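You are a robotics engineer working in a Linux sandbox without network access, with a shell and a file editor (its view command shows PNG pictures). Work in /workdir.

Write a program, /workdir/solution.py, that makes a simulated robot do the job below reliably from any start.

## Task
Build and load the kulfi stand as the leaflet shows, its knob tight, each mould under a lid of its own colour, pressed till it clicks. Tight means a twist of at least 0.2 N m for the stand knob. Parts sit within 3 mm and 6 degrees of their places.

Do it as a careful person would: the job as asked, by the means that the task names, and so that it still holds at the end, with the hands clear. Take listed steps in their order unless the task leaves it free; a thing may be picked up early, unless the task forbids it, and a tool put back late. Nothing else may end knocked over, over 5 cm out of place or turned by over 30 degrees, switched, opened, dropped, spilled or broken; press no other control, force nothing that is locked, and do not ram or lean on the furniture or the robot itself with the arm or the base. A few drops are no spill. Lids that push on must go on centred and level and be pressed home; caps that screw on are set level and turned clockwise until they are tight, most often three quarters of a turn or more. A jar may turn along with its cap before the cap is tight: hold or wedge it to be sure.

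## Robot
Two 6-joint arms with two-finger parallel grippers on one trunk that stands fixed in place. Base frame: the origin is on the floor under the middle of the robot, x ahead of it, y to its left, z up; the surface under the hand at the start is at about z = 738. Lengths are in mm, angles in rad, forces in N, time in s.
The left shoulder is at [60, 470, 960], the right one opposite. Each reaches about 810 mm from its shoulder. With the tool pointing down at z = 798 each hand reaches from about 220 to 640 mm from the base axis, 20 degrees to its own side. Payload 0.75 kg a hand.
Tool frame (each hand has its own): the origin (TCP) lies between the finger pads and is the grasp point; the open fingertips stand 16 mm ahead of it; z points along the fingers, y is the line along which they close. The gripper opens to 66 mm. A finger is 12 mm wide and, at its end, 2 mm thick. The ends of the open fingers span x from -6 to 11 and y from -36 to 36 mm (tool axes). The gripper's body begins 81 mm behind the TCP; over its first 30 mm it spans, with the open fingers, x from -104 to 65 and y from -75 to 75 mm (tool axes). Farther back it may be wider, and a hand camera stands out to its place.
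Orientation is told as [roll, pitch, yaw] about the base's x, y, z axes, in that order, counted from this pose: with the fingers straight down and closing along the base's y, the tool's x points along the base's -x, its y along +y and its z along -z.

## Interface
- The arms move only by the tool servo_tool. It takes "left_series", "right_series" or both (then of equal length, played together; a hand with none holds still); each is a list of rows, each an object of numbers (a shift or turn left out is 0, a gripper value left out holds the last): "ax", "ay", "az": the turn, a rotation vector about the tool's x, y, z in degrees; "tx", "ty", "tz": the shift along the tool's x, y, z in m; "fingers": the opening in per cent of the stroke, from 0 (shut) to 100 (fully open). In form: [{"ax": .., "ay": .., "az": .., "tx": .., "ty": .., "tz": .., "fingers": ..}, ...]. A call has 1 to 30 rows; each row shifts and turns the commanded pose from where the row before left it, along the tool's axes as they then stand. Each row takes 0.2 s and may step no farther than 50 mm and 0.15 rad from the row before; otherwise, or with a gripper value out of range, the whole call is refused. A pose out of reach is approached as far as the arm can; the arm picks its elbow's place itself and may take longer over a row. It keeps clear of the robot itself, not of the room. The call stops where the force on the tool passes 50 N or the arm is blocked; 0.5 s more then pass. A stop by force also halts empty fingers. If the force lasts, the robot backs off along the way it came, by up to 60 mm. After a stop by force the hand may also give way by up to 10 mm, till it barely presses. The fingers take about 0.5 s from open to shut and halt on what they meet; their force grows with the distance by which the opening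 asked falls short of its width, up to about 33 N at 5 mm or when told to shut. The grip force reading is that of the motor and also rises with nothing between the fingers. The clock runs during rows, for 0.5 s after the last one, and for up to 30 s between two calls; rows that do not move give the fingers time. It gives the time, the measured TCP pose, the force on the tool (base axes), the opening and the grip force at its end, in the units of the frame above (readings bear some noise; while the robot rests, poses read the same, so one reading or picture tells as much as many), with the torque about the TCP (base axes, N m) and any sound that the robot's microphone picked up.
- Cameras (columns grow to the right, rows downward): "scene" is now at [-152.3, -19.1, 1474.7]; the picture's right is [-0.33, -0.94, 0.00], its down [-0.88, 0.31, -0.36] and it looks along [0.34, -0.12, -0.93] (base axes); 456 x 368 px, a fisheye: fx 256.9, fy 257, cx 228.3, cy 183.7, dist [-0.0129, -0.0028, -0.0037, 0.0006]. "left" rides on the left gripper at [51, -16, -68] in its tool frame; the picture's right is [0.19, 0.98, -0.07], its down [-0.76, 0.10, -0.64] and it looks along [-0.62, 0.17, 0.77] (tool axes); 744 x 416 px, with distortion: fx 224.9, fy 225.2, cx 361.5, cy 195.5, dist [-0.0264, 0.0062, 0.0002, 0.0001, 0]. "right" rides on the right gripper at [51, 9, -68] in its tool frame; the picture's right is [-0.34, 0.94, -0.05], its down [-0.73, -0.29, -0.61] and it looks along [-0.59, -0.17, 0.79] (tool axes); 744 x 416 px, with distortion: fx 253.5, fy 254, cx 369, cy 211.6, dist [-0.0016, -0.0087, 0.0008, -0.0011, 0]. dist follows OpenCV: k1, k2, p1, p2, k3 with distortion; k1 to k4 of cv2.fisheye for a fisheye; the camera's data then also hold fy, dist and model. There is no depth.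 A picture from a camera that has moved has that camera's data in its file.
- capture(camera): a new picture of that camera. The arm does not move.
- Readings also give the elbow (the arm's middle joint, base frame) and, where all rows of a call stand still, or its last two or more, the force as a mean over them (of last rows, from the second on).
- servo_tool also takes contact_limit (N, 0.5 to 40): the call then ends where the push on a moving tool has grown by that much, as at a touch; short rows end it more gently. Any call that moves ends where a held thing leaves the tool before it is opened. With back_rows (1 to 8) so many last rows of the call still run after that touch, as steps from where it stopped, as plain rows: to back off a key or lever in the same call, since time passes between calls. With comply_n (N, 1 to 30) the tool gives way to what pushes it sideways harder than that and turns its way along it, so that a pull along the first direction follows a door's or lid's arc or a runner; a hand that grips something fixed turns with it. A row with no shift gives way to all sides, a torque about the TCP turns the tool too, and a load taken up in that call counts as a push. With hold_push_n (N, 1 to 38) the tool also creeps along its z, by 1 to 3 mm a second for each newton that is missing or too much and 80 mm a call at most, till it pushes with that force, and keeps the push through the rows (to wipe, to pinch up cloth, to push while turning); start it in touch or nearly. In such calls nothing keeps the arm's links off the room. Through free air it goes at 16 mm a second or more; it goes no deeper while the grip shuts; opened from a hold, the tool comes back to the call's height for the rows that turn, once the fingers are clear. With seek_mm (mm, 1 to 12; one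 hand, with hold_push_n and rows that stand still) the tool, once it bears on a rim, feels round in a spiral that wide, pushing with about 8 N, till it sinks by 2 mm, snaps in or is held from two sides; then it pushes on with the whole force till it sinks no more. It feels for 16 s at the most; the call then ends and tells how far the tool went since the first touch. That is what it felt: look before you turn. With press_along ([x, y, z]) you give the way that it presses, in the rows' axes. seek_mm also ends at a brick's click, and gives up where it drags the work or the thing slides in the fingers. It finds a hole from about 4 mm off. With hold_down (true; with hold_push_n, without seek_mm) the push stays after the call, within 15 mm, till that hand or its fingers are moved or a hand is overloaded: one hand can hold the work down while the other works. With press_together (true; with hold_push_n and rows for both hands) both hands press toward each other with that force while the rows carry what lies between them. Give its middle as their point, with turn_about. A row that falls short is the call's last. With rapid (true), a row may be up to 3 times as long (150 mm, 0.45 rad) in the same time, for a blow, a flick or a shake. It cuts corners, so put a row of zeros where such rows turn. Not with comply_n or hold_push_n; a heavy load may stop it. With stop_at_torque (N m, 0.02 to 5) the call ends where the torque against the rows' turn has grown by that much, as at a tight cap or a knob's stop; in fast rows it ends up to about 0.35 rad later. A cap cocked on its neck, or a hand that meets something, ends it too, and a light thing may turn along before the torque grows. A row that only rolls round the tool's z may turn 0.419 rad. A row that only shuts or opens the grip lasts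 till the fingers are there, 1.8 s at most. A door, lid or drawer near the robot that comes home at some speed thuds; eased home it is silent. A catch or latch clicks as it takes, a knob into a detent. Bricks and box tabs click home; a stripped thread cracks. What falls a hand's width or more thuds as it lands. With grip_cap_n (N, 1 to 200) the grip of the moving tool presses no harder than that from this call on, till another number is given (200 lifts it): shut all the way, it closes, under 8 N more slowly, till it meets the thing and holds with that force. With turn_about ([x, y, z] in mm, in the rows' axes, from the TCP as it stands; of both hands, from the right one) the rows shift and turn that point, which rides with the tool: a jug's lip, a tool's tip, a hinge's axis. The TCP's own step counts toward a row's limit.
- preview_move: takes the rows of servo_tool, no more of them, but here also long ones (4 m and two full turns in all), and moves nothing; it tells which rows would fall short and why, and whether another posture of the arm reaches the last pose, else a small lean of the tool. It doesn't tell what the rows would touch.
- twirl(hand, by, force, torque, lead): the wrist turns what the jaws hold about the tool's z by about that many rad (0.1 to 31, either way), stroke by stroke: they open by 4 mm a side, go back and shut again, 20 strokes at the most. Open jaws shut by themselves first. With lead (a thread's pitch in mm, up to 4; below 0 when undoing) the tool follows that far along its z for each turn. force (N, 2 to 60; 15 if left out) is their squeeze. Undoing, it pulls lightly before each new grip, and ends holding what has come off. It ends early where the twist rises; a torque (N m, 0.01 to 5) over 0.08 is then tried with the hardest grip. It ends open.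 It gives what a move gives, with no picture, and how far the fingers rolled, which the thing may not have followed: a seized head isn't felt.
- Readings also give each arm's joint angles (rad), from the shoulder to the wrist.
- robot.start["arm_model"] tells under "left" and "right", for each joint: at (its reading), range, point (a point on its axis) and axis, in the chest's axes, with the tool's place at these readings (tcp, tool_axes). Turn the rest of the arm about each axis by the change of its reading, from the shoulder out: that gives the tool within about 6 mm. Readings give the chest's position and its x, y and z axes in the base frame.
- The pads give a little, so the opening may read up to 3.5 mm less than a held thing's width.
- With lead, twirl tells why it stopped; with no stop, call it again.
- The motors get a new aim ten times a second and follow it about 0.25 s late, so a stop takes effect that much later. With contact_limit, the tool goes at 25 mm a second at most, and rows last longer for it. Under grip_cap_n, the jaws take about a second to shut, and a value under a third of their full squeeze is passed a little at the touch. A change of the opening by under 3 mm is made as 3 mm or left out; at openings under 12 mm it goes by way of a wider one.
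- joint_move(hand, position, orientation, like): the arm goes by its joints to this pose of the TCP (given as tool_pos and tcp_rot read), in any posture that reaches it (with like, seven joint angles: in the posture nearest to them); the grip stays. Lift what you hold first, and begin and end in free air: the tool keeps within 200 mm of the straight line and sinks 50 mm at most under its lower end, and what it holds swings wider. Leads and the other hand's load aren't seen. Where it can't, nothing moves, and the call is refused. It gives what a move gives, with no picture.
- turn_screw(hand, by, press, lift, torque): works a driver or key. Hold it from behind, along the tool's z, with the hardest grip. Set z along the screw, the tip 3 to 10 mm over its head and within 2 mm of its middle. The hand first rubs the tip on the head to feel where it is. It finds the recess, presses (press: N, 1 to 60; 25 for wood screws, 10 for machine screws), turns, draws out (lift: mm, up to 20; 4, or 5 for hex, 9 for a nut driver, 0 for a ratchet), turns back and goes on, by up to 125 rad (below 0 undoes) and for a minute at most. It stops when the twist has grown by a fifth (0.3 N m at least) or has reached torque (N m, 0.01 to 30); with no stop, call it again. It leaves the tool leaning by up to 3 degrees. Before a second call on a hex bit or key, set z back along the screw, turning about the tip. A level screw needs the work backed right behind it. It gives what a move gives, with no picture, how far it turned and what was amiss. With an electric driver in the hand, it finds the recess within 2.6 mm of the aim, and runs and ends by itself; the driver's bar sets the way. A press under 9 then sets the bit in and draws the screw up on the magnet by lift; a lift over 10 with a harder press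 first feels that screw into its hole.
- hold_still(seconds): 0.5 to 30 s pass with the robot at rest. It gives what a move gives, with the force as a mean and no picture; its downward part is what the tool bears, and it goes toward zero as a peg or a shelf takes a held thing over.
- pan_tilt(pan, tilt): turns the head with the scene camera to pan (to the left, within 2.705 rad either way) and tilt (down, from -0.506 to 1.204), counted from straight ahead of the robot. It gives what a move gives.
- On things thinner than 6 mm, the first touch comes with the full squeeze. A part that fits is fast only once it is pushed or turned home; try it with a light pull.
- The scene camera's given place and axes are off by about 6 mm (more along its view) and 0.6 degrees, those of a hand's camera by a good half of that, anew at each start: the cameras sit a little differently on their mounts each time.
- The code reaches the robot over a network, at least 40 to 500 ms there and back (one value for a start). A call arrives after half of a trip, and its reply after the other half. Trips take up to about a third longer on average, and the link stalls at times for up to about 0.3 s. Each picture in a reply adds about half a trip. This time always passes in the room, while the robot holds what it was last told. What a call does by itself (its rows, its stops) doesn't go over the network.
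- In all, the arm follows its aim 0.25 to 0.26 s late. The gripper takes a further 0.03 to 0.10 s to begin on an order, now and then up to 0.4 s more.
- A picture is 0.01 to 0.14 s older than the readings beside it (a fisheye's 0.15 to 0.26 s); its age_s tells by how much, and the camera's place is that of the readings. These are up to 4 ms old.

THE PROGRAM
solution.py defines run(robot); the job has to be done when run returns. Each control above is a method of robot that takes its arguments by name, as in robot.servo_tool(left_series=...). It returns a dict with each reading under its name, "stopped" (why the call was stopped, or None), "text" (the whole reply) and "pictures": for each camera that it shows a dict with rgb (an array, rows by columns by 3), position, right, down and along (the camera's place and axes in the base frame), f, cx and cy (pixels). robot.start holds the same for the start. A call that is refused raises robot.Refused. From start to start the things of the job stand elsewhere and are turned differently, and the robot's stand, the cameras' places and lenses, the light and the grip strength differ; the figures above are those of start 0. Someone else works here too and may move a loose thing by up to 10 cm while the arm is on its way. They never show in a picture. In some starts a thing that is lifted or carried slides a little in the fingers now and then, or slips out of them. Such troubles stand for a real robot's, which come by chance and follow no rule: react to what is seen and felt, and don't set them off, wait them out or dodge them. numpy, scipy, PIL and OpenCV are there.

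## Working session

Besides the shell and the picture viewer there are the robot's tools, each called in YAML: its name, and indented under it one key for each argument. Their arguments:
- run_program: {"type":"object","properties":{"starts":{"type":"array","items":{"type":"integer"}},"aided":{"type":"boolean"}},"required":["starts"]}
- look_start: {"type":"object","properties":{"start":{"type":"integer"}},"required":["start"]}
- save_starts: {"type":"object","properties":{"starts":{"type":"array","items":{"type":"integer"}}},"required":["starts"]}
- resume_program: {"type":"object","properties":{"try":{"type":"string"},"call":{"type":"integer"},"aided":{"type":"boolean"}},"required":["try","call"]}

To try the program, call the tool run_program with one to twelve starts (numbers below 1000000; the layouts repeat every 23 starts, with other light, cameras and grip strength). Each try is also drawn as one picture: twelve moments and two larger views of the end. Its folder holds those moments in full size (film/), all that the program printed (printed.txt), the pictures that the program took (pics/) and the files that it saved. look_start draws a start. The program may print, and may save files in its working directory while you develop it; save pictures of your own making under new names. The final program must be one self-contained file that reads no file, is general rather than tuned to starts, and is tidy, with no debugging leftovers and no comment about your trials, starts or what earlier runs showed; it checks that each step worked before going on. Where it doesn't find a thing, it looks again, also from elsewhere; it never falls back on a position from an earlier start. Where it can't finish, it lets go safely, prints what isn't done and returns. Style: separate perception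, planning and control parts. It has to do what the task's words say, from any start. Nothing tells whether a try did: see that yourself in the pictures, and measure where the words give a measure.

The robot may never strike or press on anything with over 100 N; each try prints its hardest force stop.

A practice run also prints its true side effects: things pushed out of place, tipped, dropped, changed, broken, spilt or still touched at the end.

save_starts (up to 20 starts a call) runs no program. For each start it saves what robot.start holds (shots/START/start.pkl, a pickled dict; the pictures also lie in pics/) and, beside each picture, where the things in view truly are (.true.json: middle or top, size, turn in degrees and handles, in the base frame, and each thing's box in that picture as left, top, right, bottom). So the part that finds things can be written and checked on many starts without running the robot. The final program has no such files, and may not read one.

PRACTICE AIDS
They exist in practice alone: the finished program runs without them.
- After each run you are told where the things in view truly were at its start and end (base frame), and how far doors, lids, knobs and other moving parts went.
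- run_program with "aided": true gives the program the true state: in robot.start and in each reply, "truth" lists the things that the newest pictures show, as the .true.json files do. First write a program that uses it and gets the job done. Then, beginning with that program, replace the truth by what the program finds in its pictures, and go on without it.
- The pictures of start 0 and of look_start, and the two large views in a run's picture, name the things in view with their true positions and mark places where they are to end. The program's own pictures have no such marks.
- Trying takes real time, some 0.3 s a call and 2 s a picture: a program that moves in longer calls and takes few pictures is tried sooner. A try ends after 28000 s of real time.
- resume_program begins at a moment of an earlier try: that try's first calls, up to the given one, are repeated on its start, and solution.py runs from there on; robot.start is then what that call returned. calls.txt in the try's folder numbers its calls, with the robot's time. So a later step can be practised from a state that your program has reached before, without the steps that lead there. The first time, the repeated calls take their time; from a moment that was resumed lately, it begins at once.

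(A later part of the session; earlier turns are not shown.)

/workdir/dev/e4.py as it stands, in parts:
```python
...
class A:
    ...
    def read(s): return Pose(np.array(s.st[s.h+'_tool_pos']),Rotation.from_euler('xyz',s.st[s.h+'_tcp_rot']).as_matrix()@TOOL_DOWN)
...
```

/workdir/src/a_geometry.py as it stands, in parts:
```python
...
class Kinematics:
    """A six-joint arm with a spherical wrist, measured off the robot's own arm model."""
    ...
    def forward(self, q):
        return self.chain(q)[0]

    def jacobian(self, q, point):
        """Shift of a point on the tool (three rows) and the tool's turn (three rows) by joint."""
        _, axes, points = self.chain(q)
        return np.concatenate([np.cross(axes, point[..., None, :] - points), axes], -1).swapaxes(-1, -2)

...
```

```bash
cd /workdir; d=$(ls -d runs/* | tail -1); cat $d/out.txt; cat > dev/an12.py <<'E'
import pickle,sys
exec(open('src/a_geometry.py').read())
np.set_printoptions(suppress=True,linewidth=200,precision=1)
st=pickle.load(open(f'shots/0/start.pkl','rb'));K=Kinematics(st['arm_model']['left'],np.array([0,0,960.]))
L=[l for l in pickle.load(open(sys.argv[1]+'/log.pkl','rb')) if l[0]]
for i,(t,a,q,F,s) in enumerate(L):
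    P=K.forward(q)
    if i>2 and (i%2==0 or t=='q2'): print(t,P.p,(1e3*(q-a)).round().astype(int),np.array(F[:3]),s or '')
print(K.jacobian(q,P.p)[:3])
E
python3 dev/an12.py $d
```

```text
0.008 0 5.5/-7.6 1.2/-2.6 0.9/0.5 2.1/-3.9 0.2/0.6 1.5/0.9 1.1/-1.0 sd [1.  1.2 4.  2.3 2.6 2.4] bias [-1.8 14.2  9.3  6.5  5.5 -5.2]
0.008 0 2.7/-6.5 1.1/-1.1 0.2/-0.1 0.7/1.1 1.0/0.0 0.4/0.5 0.7/-0.4 sd [1.5 2.3 2.5 2.3 2.3 1.9] bias [-1.1 10.4  5.5  4.2  5.8 -2.2]
0.008 0 4.4/-6.2 0.6/-1.1 0.7/-1.0 0.2/-0.2 0.8/0.1 1.5/0.8 0.9/-0.1 sd [1.1 1.2 1.9 1.2 2.1 3.2] bias [ 0.5 13.2  1.1  1.7 10.1  1.9]
0.012 0 6.3/-6.9 0.9/-1.1 0.5/-0.2 0.9/0.6 0.4/0.1 1.1/-0.9 1.7/-1.2 sd [1.  1.6 5.3 1.9 4.3 3.7] bias [ 0.1 11.6  5.8  6.2  8.9 -2.6]
0.012 0 3.2/-10.3 1.0/-0.6 1.4/-1.9 1.3/0.7 1.0/0.1 1.2/-2.9 0.6/2.0 sd [0.8 1.9 4.  1.4 2.8 1.5] bias [-1.2 22.1 -4.1  4.4 11.4  1.3]
0.012 0 4.8/-5.8 1.1/0.5 0.7/-0.8 0.1/-0.3 0.3/0.4 0.2/0.4 1.2/-1.7 sd [1.  1.  3.6 1.4 4.8 2.9] bias [-0.3 10.5  4.   5.8 10.3 -2.9]
0.02 0 6.9/-7.9 0.9/-0.6 0.6/-0.7 0.9/0.1 0.8/0.8 0.4/0.4 0.5/-0.4 sd [1.1 1.4 1.6 2.5 2.3 3.6] bias [-2.  11.5  8.6  6.7  5.2 -4.8]
0.02 0 4.6/-5.9 1.9/-0.9 0.1/0.2 0.8/0.2 1.0/-0.8 0.9/-0.6 2.4/-1.1 sd [1.8 3.2 4.6 2.7 2.7 3.9] bias [ 0.5 12.7  2.2  4.2  9.2 -2.9]
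0.02 0 3.7/-8.6 0.5/-0.4 0.4/-0.4 0.8/0.1 0.5/-0.1 0.7/-0.5 0.4/-0.0 sd [1.2 1.4 2.1 2.1 1.9 4. ] bias [-1.  13.   7.2  3.   3.2 -0.3]
0.012 1 4.8/-9.2 1.1/1.1 0.3/0.4 0.6/0.1 0.5/-0.0 0.7/0.7 0.9/-0.6 sd [0.8 1.8 3.4 1.4 2.7 2.6] bias [-1.  13.9  2.3  4.3  9.1 -2.6]
0.012 1 5.5/-9.5 0.4/0.8 0.6/-0.9 0.3/0.4 0.5/-0.0 0.5/-0.8 0.7/0.8 sd [0.5 1.3 2.8 0.7 2.5 2.1] bias [ 0.9 12.5  8.9  1.   4.  -0.5]
0.012 1 5.5/-8.8 0.4/-0.6 1.2/-1.3 0.6/0.4 0.2/1.7 0.1/0.1 0.8/-0.1 sd [1.2 2.  3.  2.9 2.5 4.4] bias [ 1.  10.2 12.9  3.   1.  -0.6]
0.02 1 4.4/-8.9 0.5/1.4 0.4/0.7 0.5/0.4 0.5/-0.1 0.9/0.2 1.1/0.1 sd [1.6 1.1 2.2 2.4 3.7 3.8] bias [ 1.9  9.4  9.2  4.1  2.7 -0.8]
0.02 1 6.2/-8.2 0.7/1.3 0.4/0.4 0.7/-0.1 1.3/-0.5 1.0/0.0 0.2/0.3 sd [1.4 1.4 3.3 1.7 2.6 2.3] bias [ 2.5  7.2 12.5  4.4  3.4 -0.5]
0.02 1 5.2/-8.2 0.9/0.0 0.7/-0.4 1.0/-0.2 0.3/0.5 0.5/0.2 0.2/0.2 sd [1.1 1.3 2.  1.2 2.2 3.9] bias [ 1.2 10.1  8.4  4.3  9.1 -2.9]
0.012 2 5.3/-9.0 0.7/-2.3 0.9/0.7 1.1/-1.9 1.4/1.3 0.5/-1.5 1.7/-2.8 sd [1.6 2.3 5.  1.6 4.6 3.6] bias [ 2.6 11.6 15.8  1.5  2.1  0.7]
0.012 2 3.8/-7.0 0.4/0.7 1.1/1.0 0.8/-0.1 0.9/-0.7 1.2/0.6 0.0/-0.0 sd [1.  2.  2.9 2.5 2.7 3.6] bias [ 2.2 10.6  3.3  0.9 10.7  1.6]
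0.012 2 7.7/-7.6 1.3/1.0 0.2/0.4 1.1/0.0 2.6/0.2 1.6/-0.5 1.0/0.3 sd [1.8 1.2 2.1 1.9 2.1 1.7] bias [4.3 9.  8.2 2.2 8.6 3.3]
q2 [315.6  51.4 759.8] [  3 -11  16   5   3   1] [-7.  10.7  2.6] 
q2 [315.2  52.1 755.3] [ 3 -8  9  4  7  1] [-7.5 11.6  4. ] 
q2 [315.2  52.  755.3] [  3 -18   8   4   9   1] [-7.2 11.6  9.2] 
q2 [315.2  51.9 755.2] [  3 -28   9   4   6   1] [ 0.1 -0.7 15.3] 
q2 [315.2  51.9 755.1] [  3 -37   7   5   9   0] [ 0.1  0.4 16.7] 
q2 [315.2  52.  755.1] [  3 -47   7   5   9   0] [-7.2 10.4 22.4] 
q3 [315.2  52.  755. ] [  3 -47  -3   5   9   0] [-1.8  1.3 22.9] 
q3 [315.2  51.9 755. ] [  3 -47 -13   5   9   0] [  5.8 -10.6  26.7] 
q3 [315.1  52.1 755. ] [  3 -52 -14   4  -3   1] [  9.5 -15.6  26. ] 
q3 [315.1  52.1 755.1] [  3 -51  -6   4   1   1] [-2.4  2.3 22.9] 
q3 [315.1  52.1 755.1] [  2 -49   2   7   4  -1] [-5.7  6.8 20.4] 
q3 [315.2  52.  755.1] [  3 -47   6   4  10   3] [-7.9 10.7 21.4] 
q3 [315.3  51.8 755. ] [  3 -43   9   4  19   3] [-9.9 15.  23.6] 
q3 [315.3  51.8 755. ] [  3 -43  -1   3  19   4] [-2.2  1.8 26.7] 
q3 [315.2  52.  755. ] [  3 -48   0   4   5   3] [-2.3  2.3 25.1] 
q5 [315.2  52.  755. ] [  3 -48   0   4  -7   3] [ 1.  -3.9 22.5] 
q5 [315.1  52.  755.1] [  3 -47  -2   4 -15   2] [ 4.6 -8.9 17.4] 
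q5 [314.7  52.6 755.1] [  2 -46  -5   7  -8   3] [-2.1  1.3 16.3] 
q5 [314.8  52.6 755. ] [  2 -45  -5   7   4   3] [-1.6  1.2 20.9] 
q5 [314.9  52.5 755. ] [  2 -45  -6   7  16   3] [-0.7 -1.  25.8] 
q5 [315.   52.5 755. ] [  3 -45  -6   4  28   4] [-1.1  0.6 30. ] 
q5 [315.1  52.5 754.9] [  3 -46  -4   4  37   4] [-7.  10.7 31.8] 
q5 [315.   52.6 755. ] [  3 -48   0   4  20   5] [-5.7  8.7 30.2] 
q5 [315.   52.6 755. ] [  3 -48   0   4   8   5] [-2.4  3.6 28.9] 
q4 [315.   52.5 755. ] [  2 -49   1  -5   7   5] [-3.7  1.5 23.8] 
q4 [314.8  52.5 755. ] [ -2 -48  -1  -6  10   3] [-6.   6.2 22.4] 
q4 [314.7  52.5 754.9] [ -5 -47  -1   2  10  -1] [-7.1  5.9 21.8] 
q4 [314.8  52.5 754.9] [ -3 -47  -1   9  10   4] [-1.4 -0.8 25.4] 
q4 [315.   52.6 755. ] [  2 -48  -1   7  10   4] [-2.7  3.  25.5] 
q4 [315.   52.5 755.1] [  4 -48  -2  13  10   4] [ 0.9 -0.5 22.9] 
q4 [315.2  52.5 755.1] [  9 -47  -3  14  12   5] [-1.6  5.1 24. ] 
q4 [315.3  52.5 755.1] [ 10 -47  -3   0  12   7] [ 0.7 -0.4 23.4] 
q4 [315.2  52.5 755. ] [  6 -46  -5  -2  13   0] [-1.4  1.  24.7] 
q1 [315.2  52.5 755. ] [ -2 -46  -5  -2  13   5] [-1.  -1.8 24.8] 
q1 [315.2  52.6 755. ] [-10 -46  -4  -2  13   5] [-1.5 -5.6 25.9] 
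q1 [315.2  52.6 755. ] [-10 -46  -4  -2  13   2] [-1.9 -5.  25. ] 
q1 [315.2  52.5 755. ] [ -3 -46  -5   0  14   0] [ 0.4 -6.5 26.4] 
q1 [315.1  52.5 755. ] [  3 -47  -2   4  10   3] [ 3.5 -8.  26.3] 
q1 [315.1  52.4 755. ] [ 11 -47  -3   4  11   3] [ 3.1 -3.8 27.2] 
q1 [315.   52.4 755. ] [ 18 -47  -2   7  11   1] [ 6.7 -5.2 25.2] 
q1 [315.   52.4 755. ] [ 10 -47  -2   7  11   2] [ 4.7 -4.3 25.6] 
q1 [315.   52.5 755. ] [  2 -47  -2   7  10   2] [ 2.8 -5.9 25.3] 
[[ 417.5 -106.4 -193.3  145.6 -102.9   -0. ]
 [ 255.   175.2  318.1   87.7  170.7    0. ]
 [  -0.  -489.2 -233.1    0.9   12.2    0. ]]
```

```bash
cd /workdir && ls && cat src/a_geometry.py
```

```text
dev
mont.py
pics
runs
shots
solution.py
src
start0
tab.py
v
"""Builds and loads the kulfi stand.

Lengths are in mm and angles in rad. Part measures are given for a disc of 162 mm and are
multiplied by the scale that is found at run time.
"""
import itertools
from collections import namedtuple

import cv2
import numpy as np
from scipy.spatial.transform import Rotation

# ----------------------------------------------------------------------------------------------
# Geometry and arm kinematics
# ----------------------------------------------------------------------------------------------

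UP = np.array([0.0, 0.0, 1.0])
TOOL_DOWN = np.diag([-1.0, 1.0, -1.0])
DEG = np.pi / 180
HANDS = ("left", "right")


def turn(vector):
    """Rotation matrix of a rotation vector (or a stack of them)."""
    return Rotation.from_rotvec(vector).as_matrix()


def turn_vector(matrix):
    return Rotation.from_matrix(matrix).as_rotvec()


def about(axis, angle):
    """Rotation matrices about the coordinate axis 0, 1 or 2, for any shape of angles."""
    cos, sin = np.cos(angle), np.sin(angle)
    i, j = (axis + 1) % 3, (axis + 2) % 3
    matrix = np.zeros(np.shape(angle) + (3, 3))
    matrix[..., axis, axis] = 1
    matrix[..., i, i] = matrix[..., j, j] = cos
    matrix[..., j, i], matrix[..., i, j] = sin, -sin
    return matrix


def heading(angle):
    """Level unit vectors for angles counted from the base's x axis."""
    return np.stack([np.cos(angle), np.sin(angle), np.zeros(np.shape(angle))], -1)


def bearing(vector):
    return np.arctan2(vector[1], vector[0])


def wrap(angle, period=2 * np.pi):
    return (angle + period / 2) % period - period / 2


def length(vector):
    return np.linalg.norm(vector, axis=-1)


def unit(vector):
    return vector / np.maximum(length(vector), 1e-9)[..., None]


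def level(vector):
    return np.asarray(vector) * [1.0, 1.0, 0.0]


def swing(start, end):
    """The shortest rotation that takes one direction into another."""
    normal = np.cross(start, end)
    return turn(unit(normal) * np.arctan2(length(normal), np.dot(start, end)))


class Pose(namedtuple("Pose", "p R")):
    """A place and the axes that go with it."""

    def __matmul__(self, other):
        return Pose(self.at(other.p), self.R @ other.R)

    def at(self, local):
        return self.p + np.asarray(local, float) @ self.R.T

    def local(self, point):
        return (np.asarray(point, float) - self.p) @ self.R

    def inverse(self):
        return Pose(-self.p @ self.R, self.R.T)

    def moved(self, shift):
        return Pose(self.p + shift, self.R)


def upright(point, yaw=0.0):
    return Pose(np.array(point, float), about(2, yaw))


def tool_axes(yaw, lean=0.0):
    """Fingers down with a level closing line, leaning so that their tips point toward yaw."""
    return about(2, yaw) @ about(1, -lean) @ TOOL_DOWN


class Kinematics:
    """A six-joint arm with a spherical wrist, measured off the robot's own arm model."""

    MOVING = [0, 1, 3, 4, 5, 6]

    def __init__(self, model, chest):
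        points = np.array(model["point"]) + chest
        mirror = np.sign(model["axis"][0][2])
        self.signs = np.array([mirror, 1, 1, mirror, 1, mirror])
        self.limits = np.array(model["range"])[self.MOVING]
        self.shoulder = points[1]
        angles = self.joints(model["at"])
        self.upper = (points[3] - points[1]) @ about(2, angles[0]) @ about(1, angles[1]) * [1, 0, 1]
        self.fore = length(points[5] - points[3])
        self.hand = length(np.array(model["tcp"]) + chest - points[5])

    def joints(self, reading):
        return np.array(reading)[self.MOVING] * self.signs

    def chain(self, q):
        """Tool pose, joint axes and points on them, for one set of angles or a stack of them."""
        waist = about(2, q[..., 0])
        upper = waist @ about(1, q[..., 1])
        fore = upper @ about(1, q[..., 2])
        rolled = fore @ about(2, q[..., 3])
        tool = rolled @ about(1, q[..., 4]) @ about(2, q[..., 5])
        elbow = self.shoulder + upper @ self.upper
        wrist = elbow + fore[..., 2] * self.fore
        shoulder = np.broadcast_to(self.shoulder, elbow.shape)
        axes = [waist[..., 2], waist[..., 1], waist[..., 1], fore[..., 2], rolled[..., 1], tool[..., 2]]
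        points = [shoulder, shoulder, elbow, wrist, wrist, wrist]
        return Pose(wrist + tool[..., 2] * self.hand, tool), np.stack(axes, -2), np.stack(points, -2)

    def forward(self, q):
        return self.chain(q)[0]

    def jacobian(self, q, point):
        """Shift of a point on the tool (three rows) and the tool's turn (three rows) by joint."""
        _, axes, points = self.chain(q)
        return np.concatenate([np.cross(axes, point[..., None, :] - points), axes], -1).swapaxes(-1, -2)

    def inverse(self, pose):
        """Elbow-up joint angles for a tool pose; out of reach, those of the stretched arm."""
        wrist = pose.p - pose.R[:, 2] * self.hand - self.shoulder
        upper, span = length(self.upper), length(wrist)
        slope = np.arctan2(length(wrist[:2]), wrist[2])
        rise = np.arccos(np.clip((upper**2 + span**2 - self.fore**2) / (2 * upper * span), -1, 1))
        fall = np.arccos(np.clip((self.fore**2 + span**2 - upper**2) / (2 * self.fore * span), -1, 1))
        waist = bearing(wrist)
        shoulder = slope - rise - np.arctan2(self.upper[0], self.upper[2])
        rest = (about(2, waist) @ about(1, slope + fall)).T @ pose.R
        return np.array([waist, shoulder, slope + fall - shoulder, np.arctan2(rest[1, 2], rest[0, 2]),
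                         np.arccos(np.clip(rest[2, 2], -1, 1)), np.arctan2(rest[2, 1], -rest[2, 0])])

    def margin(self, pose):
        """The least angle that any joint has to spare at this pose; negative out of reach."""
        q = self.inverse(pose)
        low, high = self.limits.T.copy()
        low[2] = np.arctan2(self.upper[0], self.upper[2]) + 0.2     # elbow nearly straight
        low[3], high[3], low[4] = -1.5, 1.5, 0.2                    # wrist nearly straight
        return min((q - low).min(), (high - q).min())
```

```bash
cd /workdir && cat src/b_vision.py && ls dev runs
```

```text
# ----------------------------------------------------------------------------------------------
# Perception: pictures, outlines of round parts and how to fit them
# ----------------------------------------------------------------------------------------------

COLOURS = ("yellow", "pink", "green")

# Mixes of red, green and blue that are high inside an outline and low outside of it.
CHANNELS = {
    "yellow": (0.45, 0.45, -0.9),
    "pink": (0.9, -1.35, 0.45),
    "green": (-1.1, 1.4, -0.3),
    "yellow fill": (0.2, 0.4, 1.0),
    "pink fill": (0.1, 0.8, 0.3),
    "green fill": (0.6, 0.3, 0.1),
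    "light": (0.33, 0.34, 0.33),
    "dark": (-0.33, -0.34, -0.33),
}


def sample(image, pixels, outside=0.0):
    """Values of an image at pixels of any shape, interpolated."""
    flat = pixels.reshape(-1, 2).astype(np.float32)
    count = len(flat)
    grid = np.pad(flat, ((0, -count % 256), (0, 0))).reshape(-1, 256, 2)
    values = cv2.remap(image, grid, None, cv2.INTER_LINEAR, borderValue=(outside,) * 4)
    return values.reshape((-1,) + image.shape[2:])[:count].reshape(pixels.shape[:-1] + image.shape[2:])


class View:
    """A picture with its lens, its pose and the mask of pixels that nothing known hides."""

    def __init__(self, picture):
        self.rgb = picture["rgb"].astype(np.float32)
        left, _, right = np.linalg.svd(np.column_stack([picture[k] for k in ("right", "down", "along")]))
        self.pose = Pose(np.array(picture["position"], float), left @ right)
        self.focal = np.array([picture["f"], picture.get("fy", picture["f"])])
        self.centre = np.array([picture["cx"], picture["cy"]])
        self.distortion = np.array(picture.get("dist", np.zeros(5)), float)
        self.fisheye = picture.get("model") == "fisheye"
        self.clear = np.pad(np.ones(np.subtract(self.rgb.shape[:2], 6), np.float32), 3)
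        self.gradients = {}

    def project(self, points):
        return self.pixels(self.pose.local(points))

    def pixels(self, local):
        """Pixels of points that are given in the camera's own frame."""
        x, y, z = np.moveaxis(local, -1, 0)
        if self.fisheye:
            radius = np.hypot(x, y) + 1e-9
            angle = np.arctan2(radius, z)
            gain = angle * np.polyval([*self.distortion[::-1], 1], angle**2) / radius
            return local[..., :2] * gain[..., None] * self.focal + self.centre
        x, y = x / np.maximum(z, 0.1), y / np.maximum(z, 0.1)
        k1, k2, p1, p2, k3 = self.distortion
        square = np.minimum(x * x + y * y, 1.3 * np.sum((self.centre / self.focal) ** 2))
        bound = square / (x * x + y * y + 1e-12)
        gain = 1 + square * (k1 + square * (k2 + square * k3)) + 2 * bound * (p1 * y + p2 * x)
        return np.stack([x * gain + p2 * square, y * gain + p1 * square], -1) * self.focal + self.centre

    def rays(self, pixels):
        lens = np.array([[self.focal[0], 0, self.centre[0]], [0, self.focal[1], self.centre[1]], [0, 0, 1]])
        undistort = cv2.fisheye.undistortPoints if self.fisheye else cv2.undistortPoints
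        flat = undistort(np.array(pixels, float).reshape(-1, 1, 2), lens, self.distortion).reshape(-1, 2)
        return unit(np.column_stack([flat, np.ones(len(flat))]) @ self.pose.R.T)

    def on_plane(self, pixels, height):
        rays = self.rays(pixels)
        return self.pose.p + rays * ((height - self.pose.p[2]) / np.minimum(rays[:, 2], -1e-3))[:, None]

    def pixel_size(self, point):
        return length(point - self.pose.p) / self.focal[0]

    def visible(self, pixels):
        return sample(self.clear, pixels) > 0.99

    def hull(self, points, grow=0):
        """Mask of the convex body with these corners, grown by some pixels."""
        outline = cv2.convexHull(np.clip(self.project(points), -5000, 5000).round().astype(np.int32))
        mask = cv2.fillConvexPoly(np.zeros(self.clear.shape, np.uint8), outline, 1)
        if grow:
            cv2.polylines(mask, [outline], True, 1, 2 * grow)
        return mask > 0

    def gradient(self, channel, blur):
        if (channel, blur) not in self.gradients:
            if channel == "any":
                image = self.rgb @ np.float32([[0.33, 1.2, 0.5], [0.34, -1.2, 0.5], [0.33, 0, -1.0]])
            else:
                image = (self.rgb @ np.float32(CHANNELS[channel]))[..., None]
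            image = cv2.GaussianBlur(image, (0, 0), blur)
            self.gradients[channel, blur] = [
                np.atleast_3d(cv2.Sobel(image, cv2.CV_32F, 1 - k, k, scale=1 / 8)) for k in (0, 1)]
        return self.gradients[channel, blur]

    def edge_strength(self, pixels, normals, channels, blur):
        """Fall per pixel along each point's outward normal; pixels is [point, trial, 2]."""
        strength = np.zeros(pixels.shape[:2], np.float32)
        for channel in set(channels):
            chosen = channels == channel
            slopes = self.gradient(channel, blur)
            fall = -sum(sample(slopes[k], pixels[chosen]) * normals[chosen, k, None, None] for k in (0, 1))
            strength[chosen] = length(fall) if channel == "any" else fall[..., 0]
        return strength


class Ring(namedtuple("Ring", "radius z channel side slope middle count",
                      defaults=(0, 0.0, (0.0, 0.0), 32))):
    """A level circle on a part. side 1 keeps the arc whose wall faces the eye, -1 the other."""

    def trace(self, eye):
        outward = heading((np.arange(self.count) + 0.5) * 2 * np.pi / self.count)
        points = outward * self.radius + [*self.middle, self.z]
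        facing = np.sum((outward - self.slope * UP) * (eye - points), axis=1)
        keep = facing * self.side >= 0
        return points[keep], np.cross(UP, outward[keep]), outward[keep]


class Flank(namedtuple("Flank", "low_radius low high_radius high channel count", defaults=(5,))):
    """The two straight sides that a cone or cylinder shows to the eye."""

    def trace(self, eye):
        slope = (self.high_radius - self.low_radius) / (self.high - self.low)
        ratio = (self.low_radius + slope * (eye[2] - self.low)) / max(length(eye[:2]), 1e-6)
        count = self.count if abs(ratio) < 0.9 else 0
        sides = bearing(eye) + np.arccos(np.clip(ratio, -1, 1)) * np.repeat([-1, 1], count)
        rise = np.tile((np.arange(count) + 0.5) / self.count * (self.high - self.low), 2)[:, None]
        outward = heading(sides)
        return outward * (self.low_radius + slope * rise) + UP * (self.low + rise), UP + slope * outward, outward


class Line(namedtuple("Line", "start end outward channel count", defaults=(8,))):
    """A straight edge."""

    def trace(self, eye):
        along = np.subtract(self.end, self.start)
        points = self.start + along * ((np.arange(self.count) + 0.5) / self.count)[:, None]
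        return points, np.tile(unit(along), (self.count, 1)), np.tile(self.outward, (self.count, 1))


Outline = namedtuple("Outline", "points normals channels")
Fit = namedtuple("Fit", "pose information support seen")


def outline(view, shape, pose, scale):
    """A shape's edge points in its own frame, with their outward normals in the picture."""
    traces = [edge.trace(pose.local(view.pose.p) / scale) for edge in shape]
    points, along, outward = (np.concatenate(column) for column in zip(*traces))
    points = points * scale
    pixels = view.project(pose.at(points))
    normals = unit(view.project(pose.at(points + 0.1 * along)) - pixels)[:, ::-1] * [1, -1]
    normals *= np.sign(np.sum(normals * (view.project(pose.at(points + 0.1 * outward)) - pixels), 1))[:, None]
    return Outline(points, normals, np.repeat([edge.channel for edge in shape], [len(t[0]) for t in traces]))


def match_scores(view, shape, pose, scale, shifts, contrast=5.0, blur=1.4):
    """How well the outline lies on edges (up to 1) for each shift of the pose."""
    model = outline(view, shape, pose, scale)
    pixels = view.project(pose.at(model.points)[:, None] + shifts)
    strength = np.tanh(view.edge_strength(pixels, model.normals, model.channels, blur) / contrast)
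    return np.where(view.visible(pixels), strength, 0.3).mean(axis=0)


def search(view, shape, pose, scale, radius, count=1, apart=20.0, **matching):
    """The best places for a shape within a level radius round a pose, as (score, pose)."""
    step = max(view.pixel_size(pose.p) * matching.get("blur", 1.4), 0.5)
    half = int(np.ceil(min(radius / step, 14)))
    tile = step * np.array([(i, j, 0) for i in range(-half, half + 1) for j in range(-half, half + 1)])
    width = step * (2 * half + 1)
    tiles = int(np.ceil(radius / width - 0.5))
    shifts, scores = [], []
    for i, j in itertools.product(range(-tiles, tiles + 1), repeat=2):
        middle = width * np.array([i, j, 0])
        near = tile[length(tile + middle) <= radius]
        if len(near):
            shifts.append(near + middle)
            scores.append(match_scores(view, shape, pose.moved(middle), scale, near, **matching))
    shifts, scores = np.concatenate(shifts), np.concatenate(scores)
    found = []
    for _ in range(count):
        best = scores.argmax()
        found.append((float(scores[best]), pose.moved(shifts[best])))
        scores = np.where(length(shifts - shifts[best]) < apart, -1, scores)
    return found


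def nearest_edges(view, model, pixels, reach, floor):
    """For each outline point, the offset along its normal to the best edge, and whether it has one."""
    offsets = np.arange(-reach - 0.5, reach + 0.6, 0.5)
    trials = pixels[:, None] + model.normals[:, None] * offsets[:, None]
    strength = view.edge_strength(trials, model.normals, model.channels, 0.7) * view.visible(trials)
    before, middle, after = strength[:, :-2], strength[:, 1:-1], strength[:, 2:]
    peaks = (middle > before) & (middle >= after) & (middle > floor) & (before * after != 0)
    best = np.argmax(peaks * middle / (1 + (offsets[1:-1] / reach) ** 2), axis=1)
    before, middle, after, found = (a[np.arange(len(best)), best] for a in (before, middle, after, peaks))
    between = 0.25 * (after - before) / np.maximum(2 * middle - before - after, 1e-6)
    return np.where(found, offsets[best + 1] + between, 0.0), found


def fit(view, shape, pose, scale, shift=(30, 30, 30), tilt=0.0, spin=0.0, floor=1.5, reaches=(4, 3, 2, 2)):
    """Moves a shape onto the picture's edges. shift, tilt and spin say how far it may be off.

    support is the share of the visible outline that lies on edges, seen the share that is visible.
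    """
    prior = np.diag(1 / np.square(np.maximum([*shift, tilt, tilt, spin], 1e-6)))
    total = np.zeros(6)
    for reach in reaches:
        model = outline(view, shape, pose, scale)
        pixels = view.project(pose.at(model.points))
        offsets, found = nearest_edges(view, model, pixels, reach, floor)
        points = pose.at(model.points)
        by_shift = np.einsum("nkc,nc->nk", view.project(points[:, None] + 0.01 * np.eye(3)) - pixels[:, None],
                             model.normals) / 0.01
        slopes = np.hstack([by_shift, np.cross(points - pose.p, by_shift)])
        errors = np.zeros(len(points))
        for spread in (reach, reach / 2, reach / 4, reach / 4):
            weighted = slopes.T * (found / (1 + (errors / spread) ** 2) / 0.5**2)
            step = np.linalg.solve(weighted @ slopes + prior, weighted @ offsets - prior @ total)
            errors = offsets - slopes @ step
        total += step
        pose = Pose(pose.p + step[:3], turn(step[3:]) @ pose.R)
    visible = view.visible(pixels)
    support = np.sum(found & visible & (abs(errors) < 0.9)) / max(visible.sum(), 1)
    return Fit(pose, (weighted @ slopes)[:3, :3], support, visible.mean())


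dev:
an1.py
an10.py
an11.py
an12.py
an2.py
an3.py
an4.py
an5.py
an6.py
an7.py
an8.py
an9.py
cal.pkl
cam0.py
e1.py
e2.py
e3.py
e4.py
kin0.py
lib0.py

runs:
002_start1
004_start0
005_start0
006_start0
006_start2
006_start7
007_start0
008_start0
```

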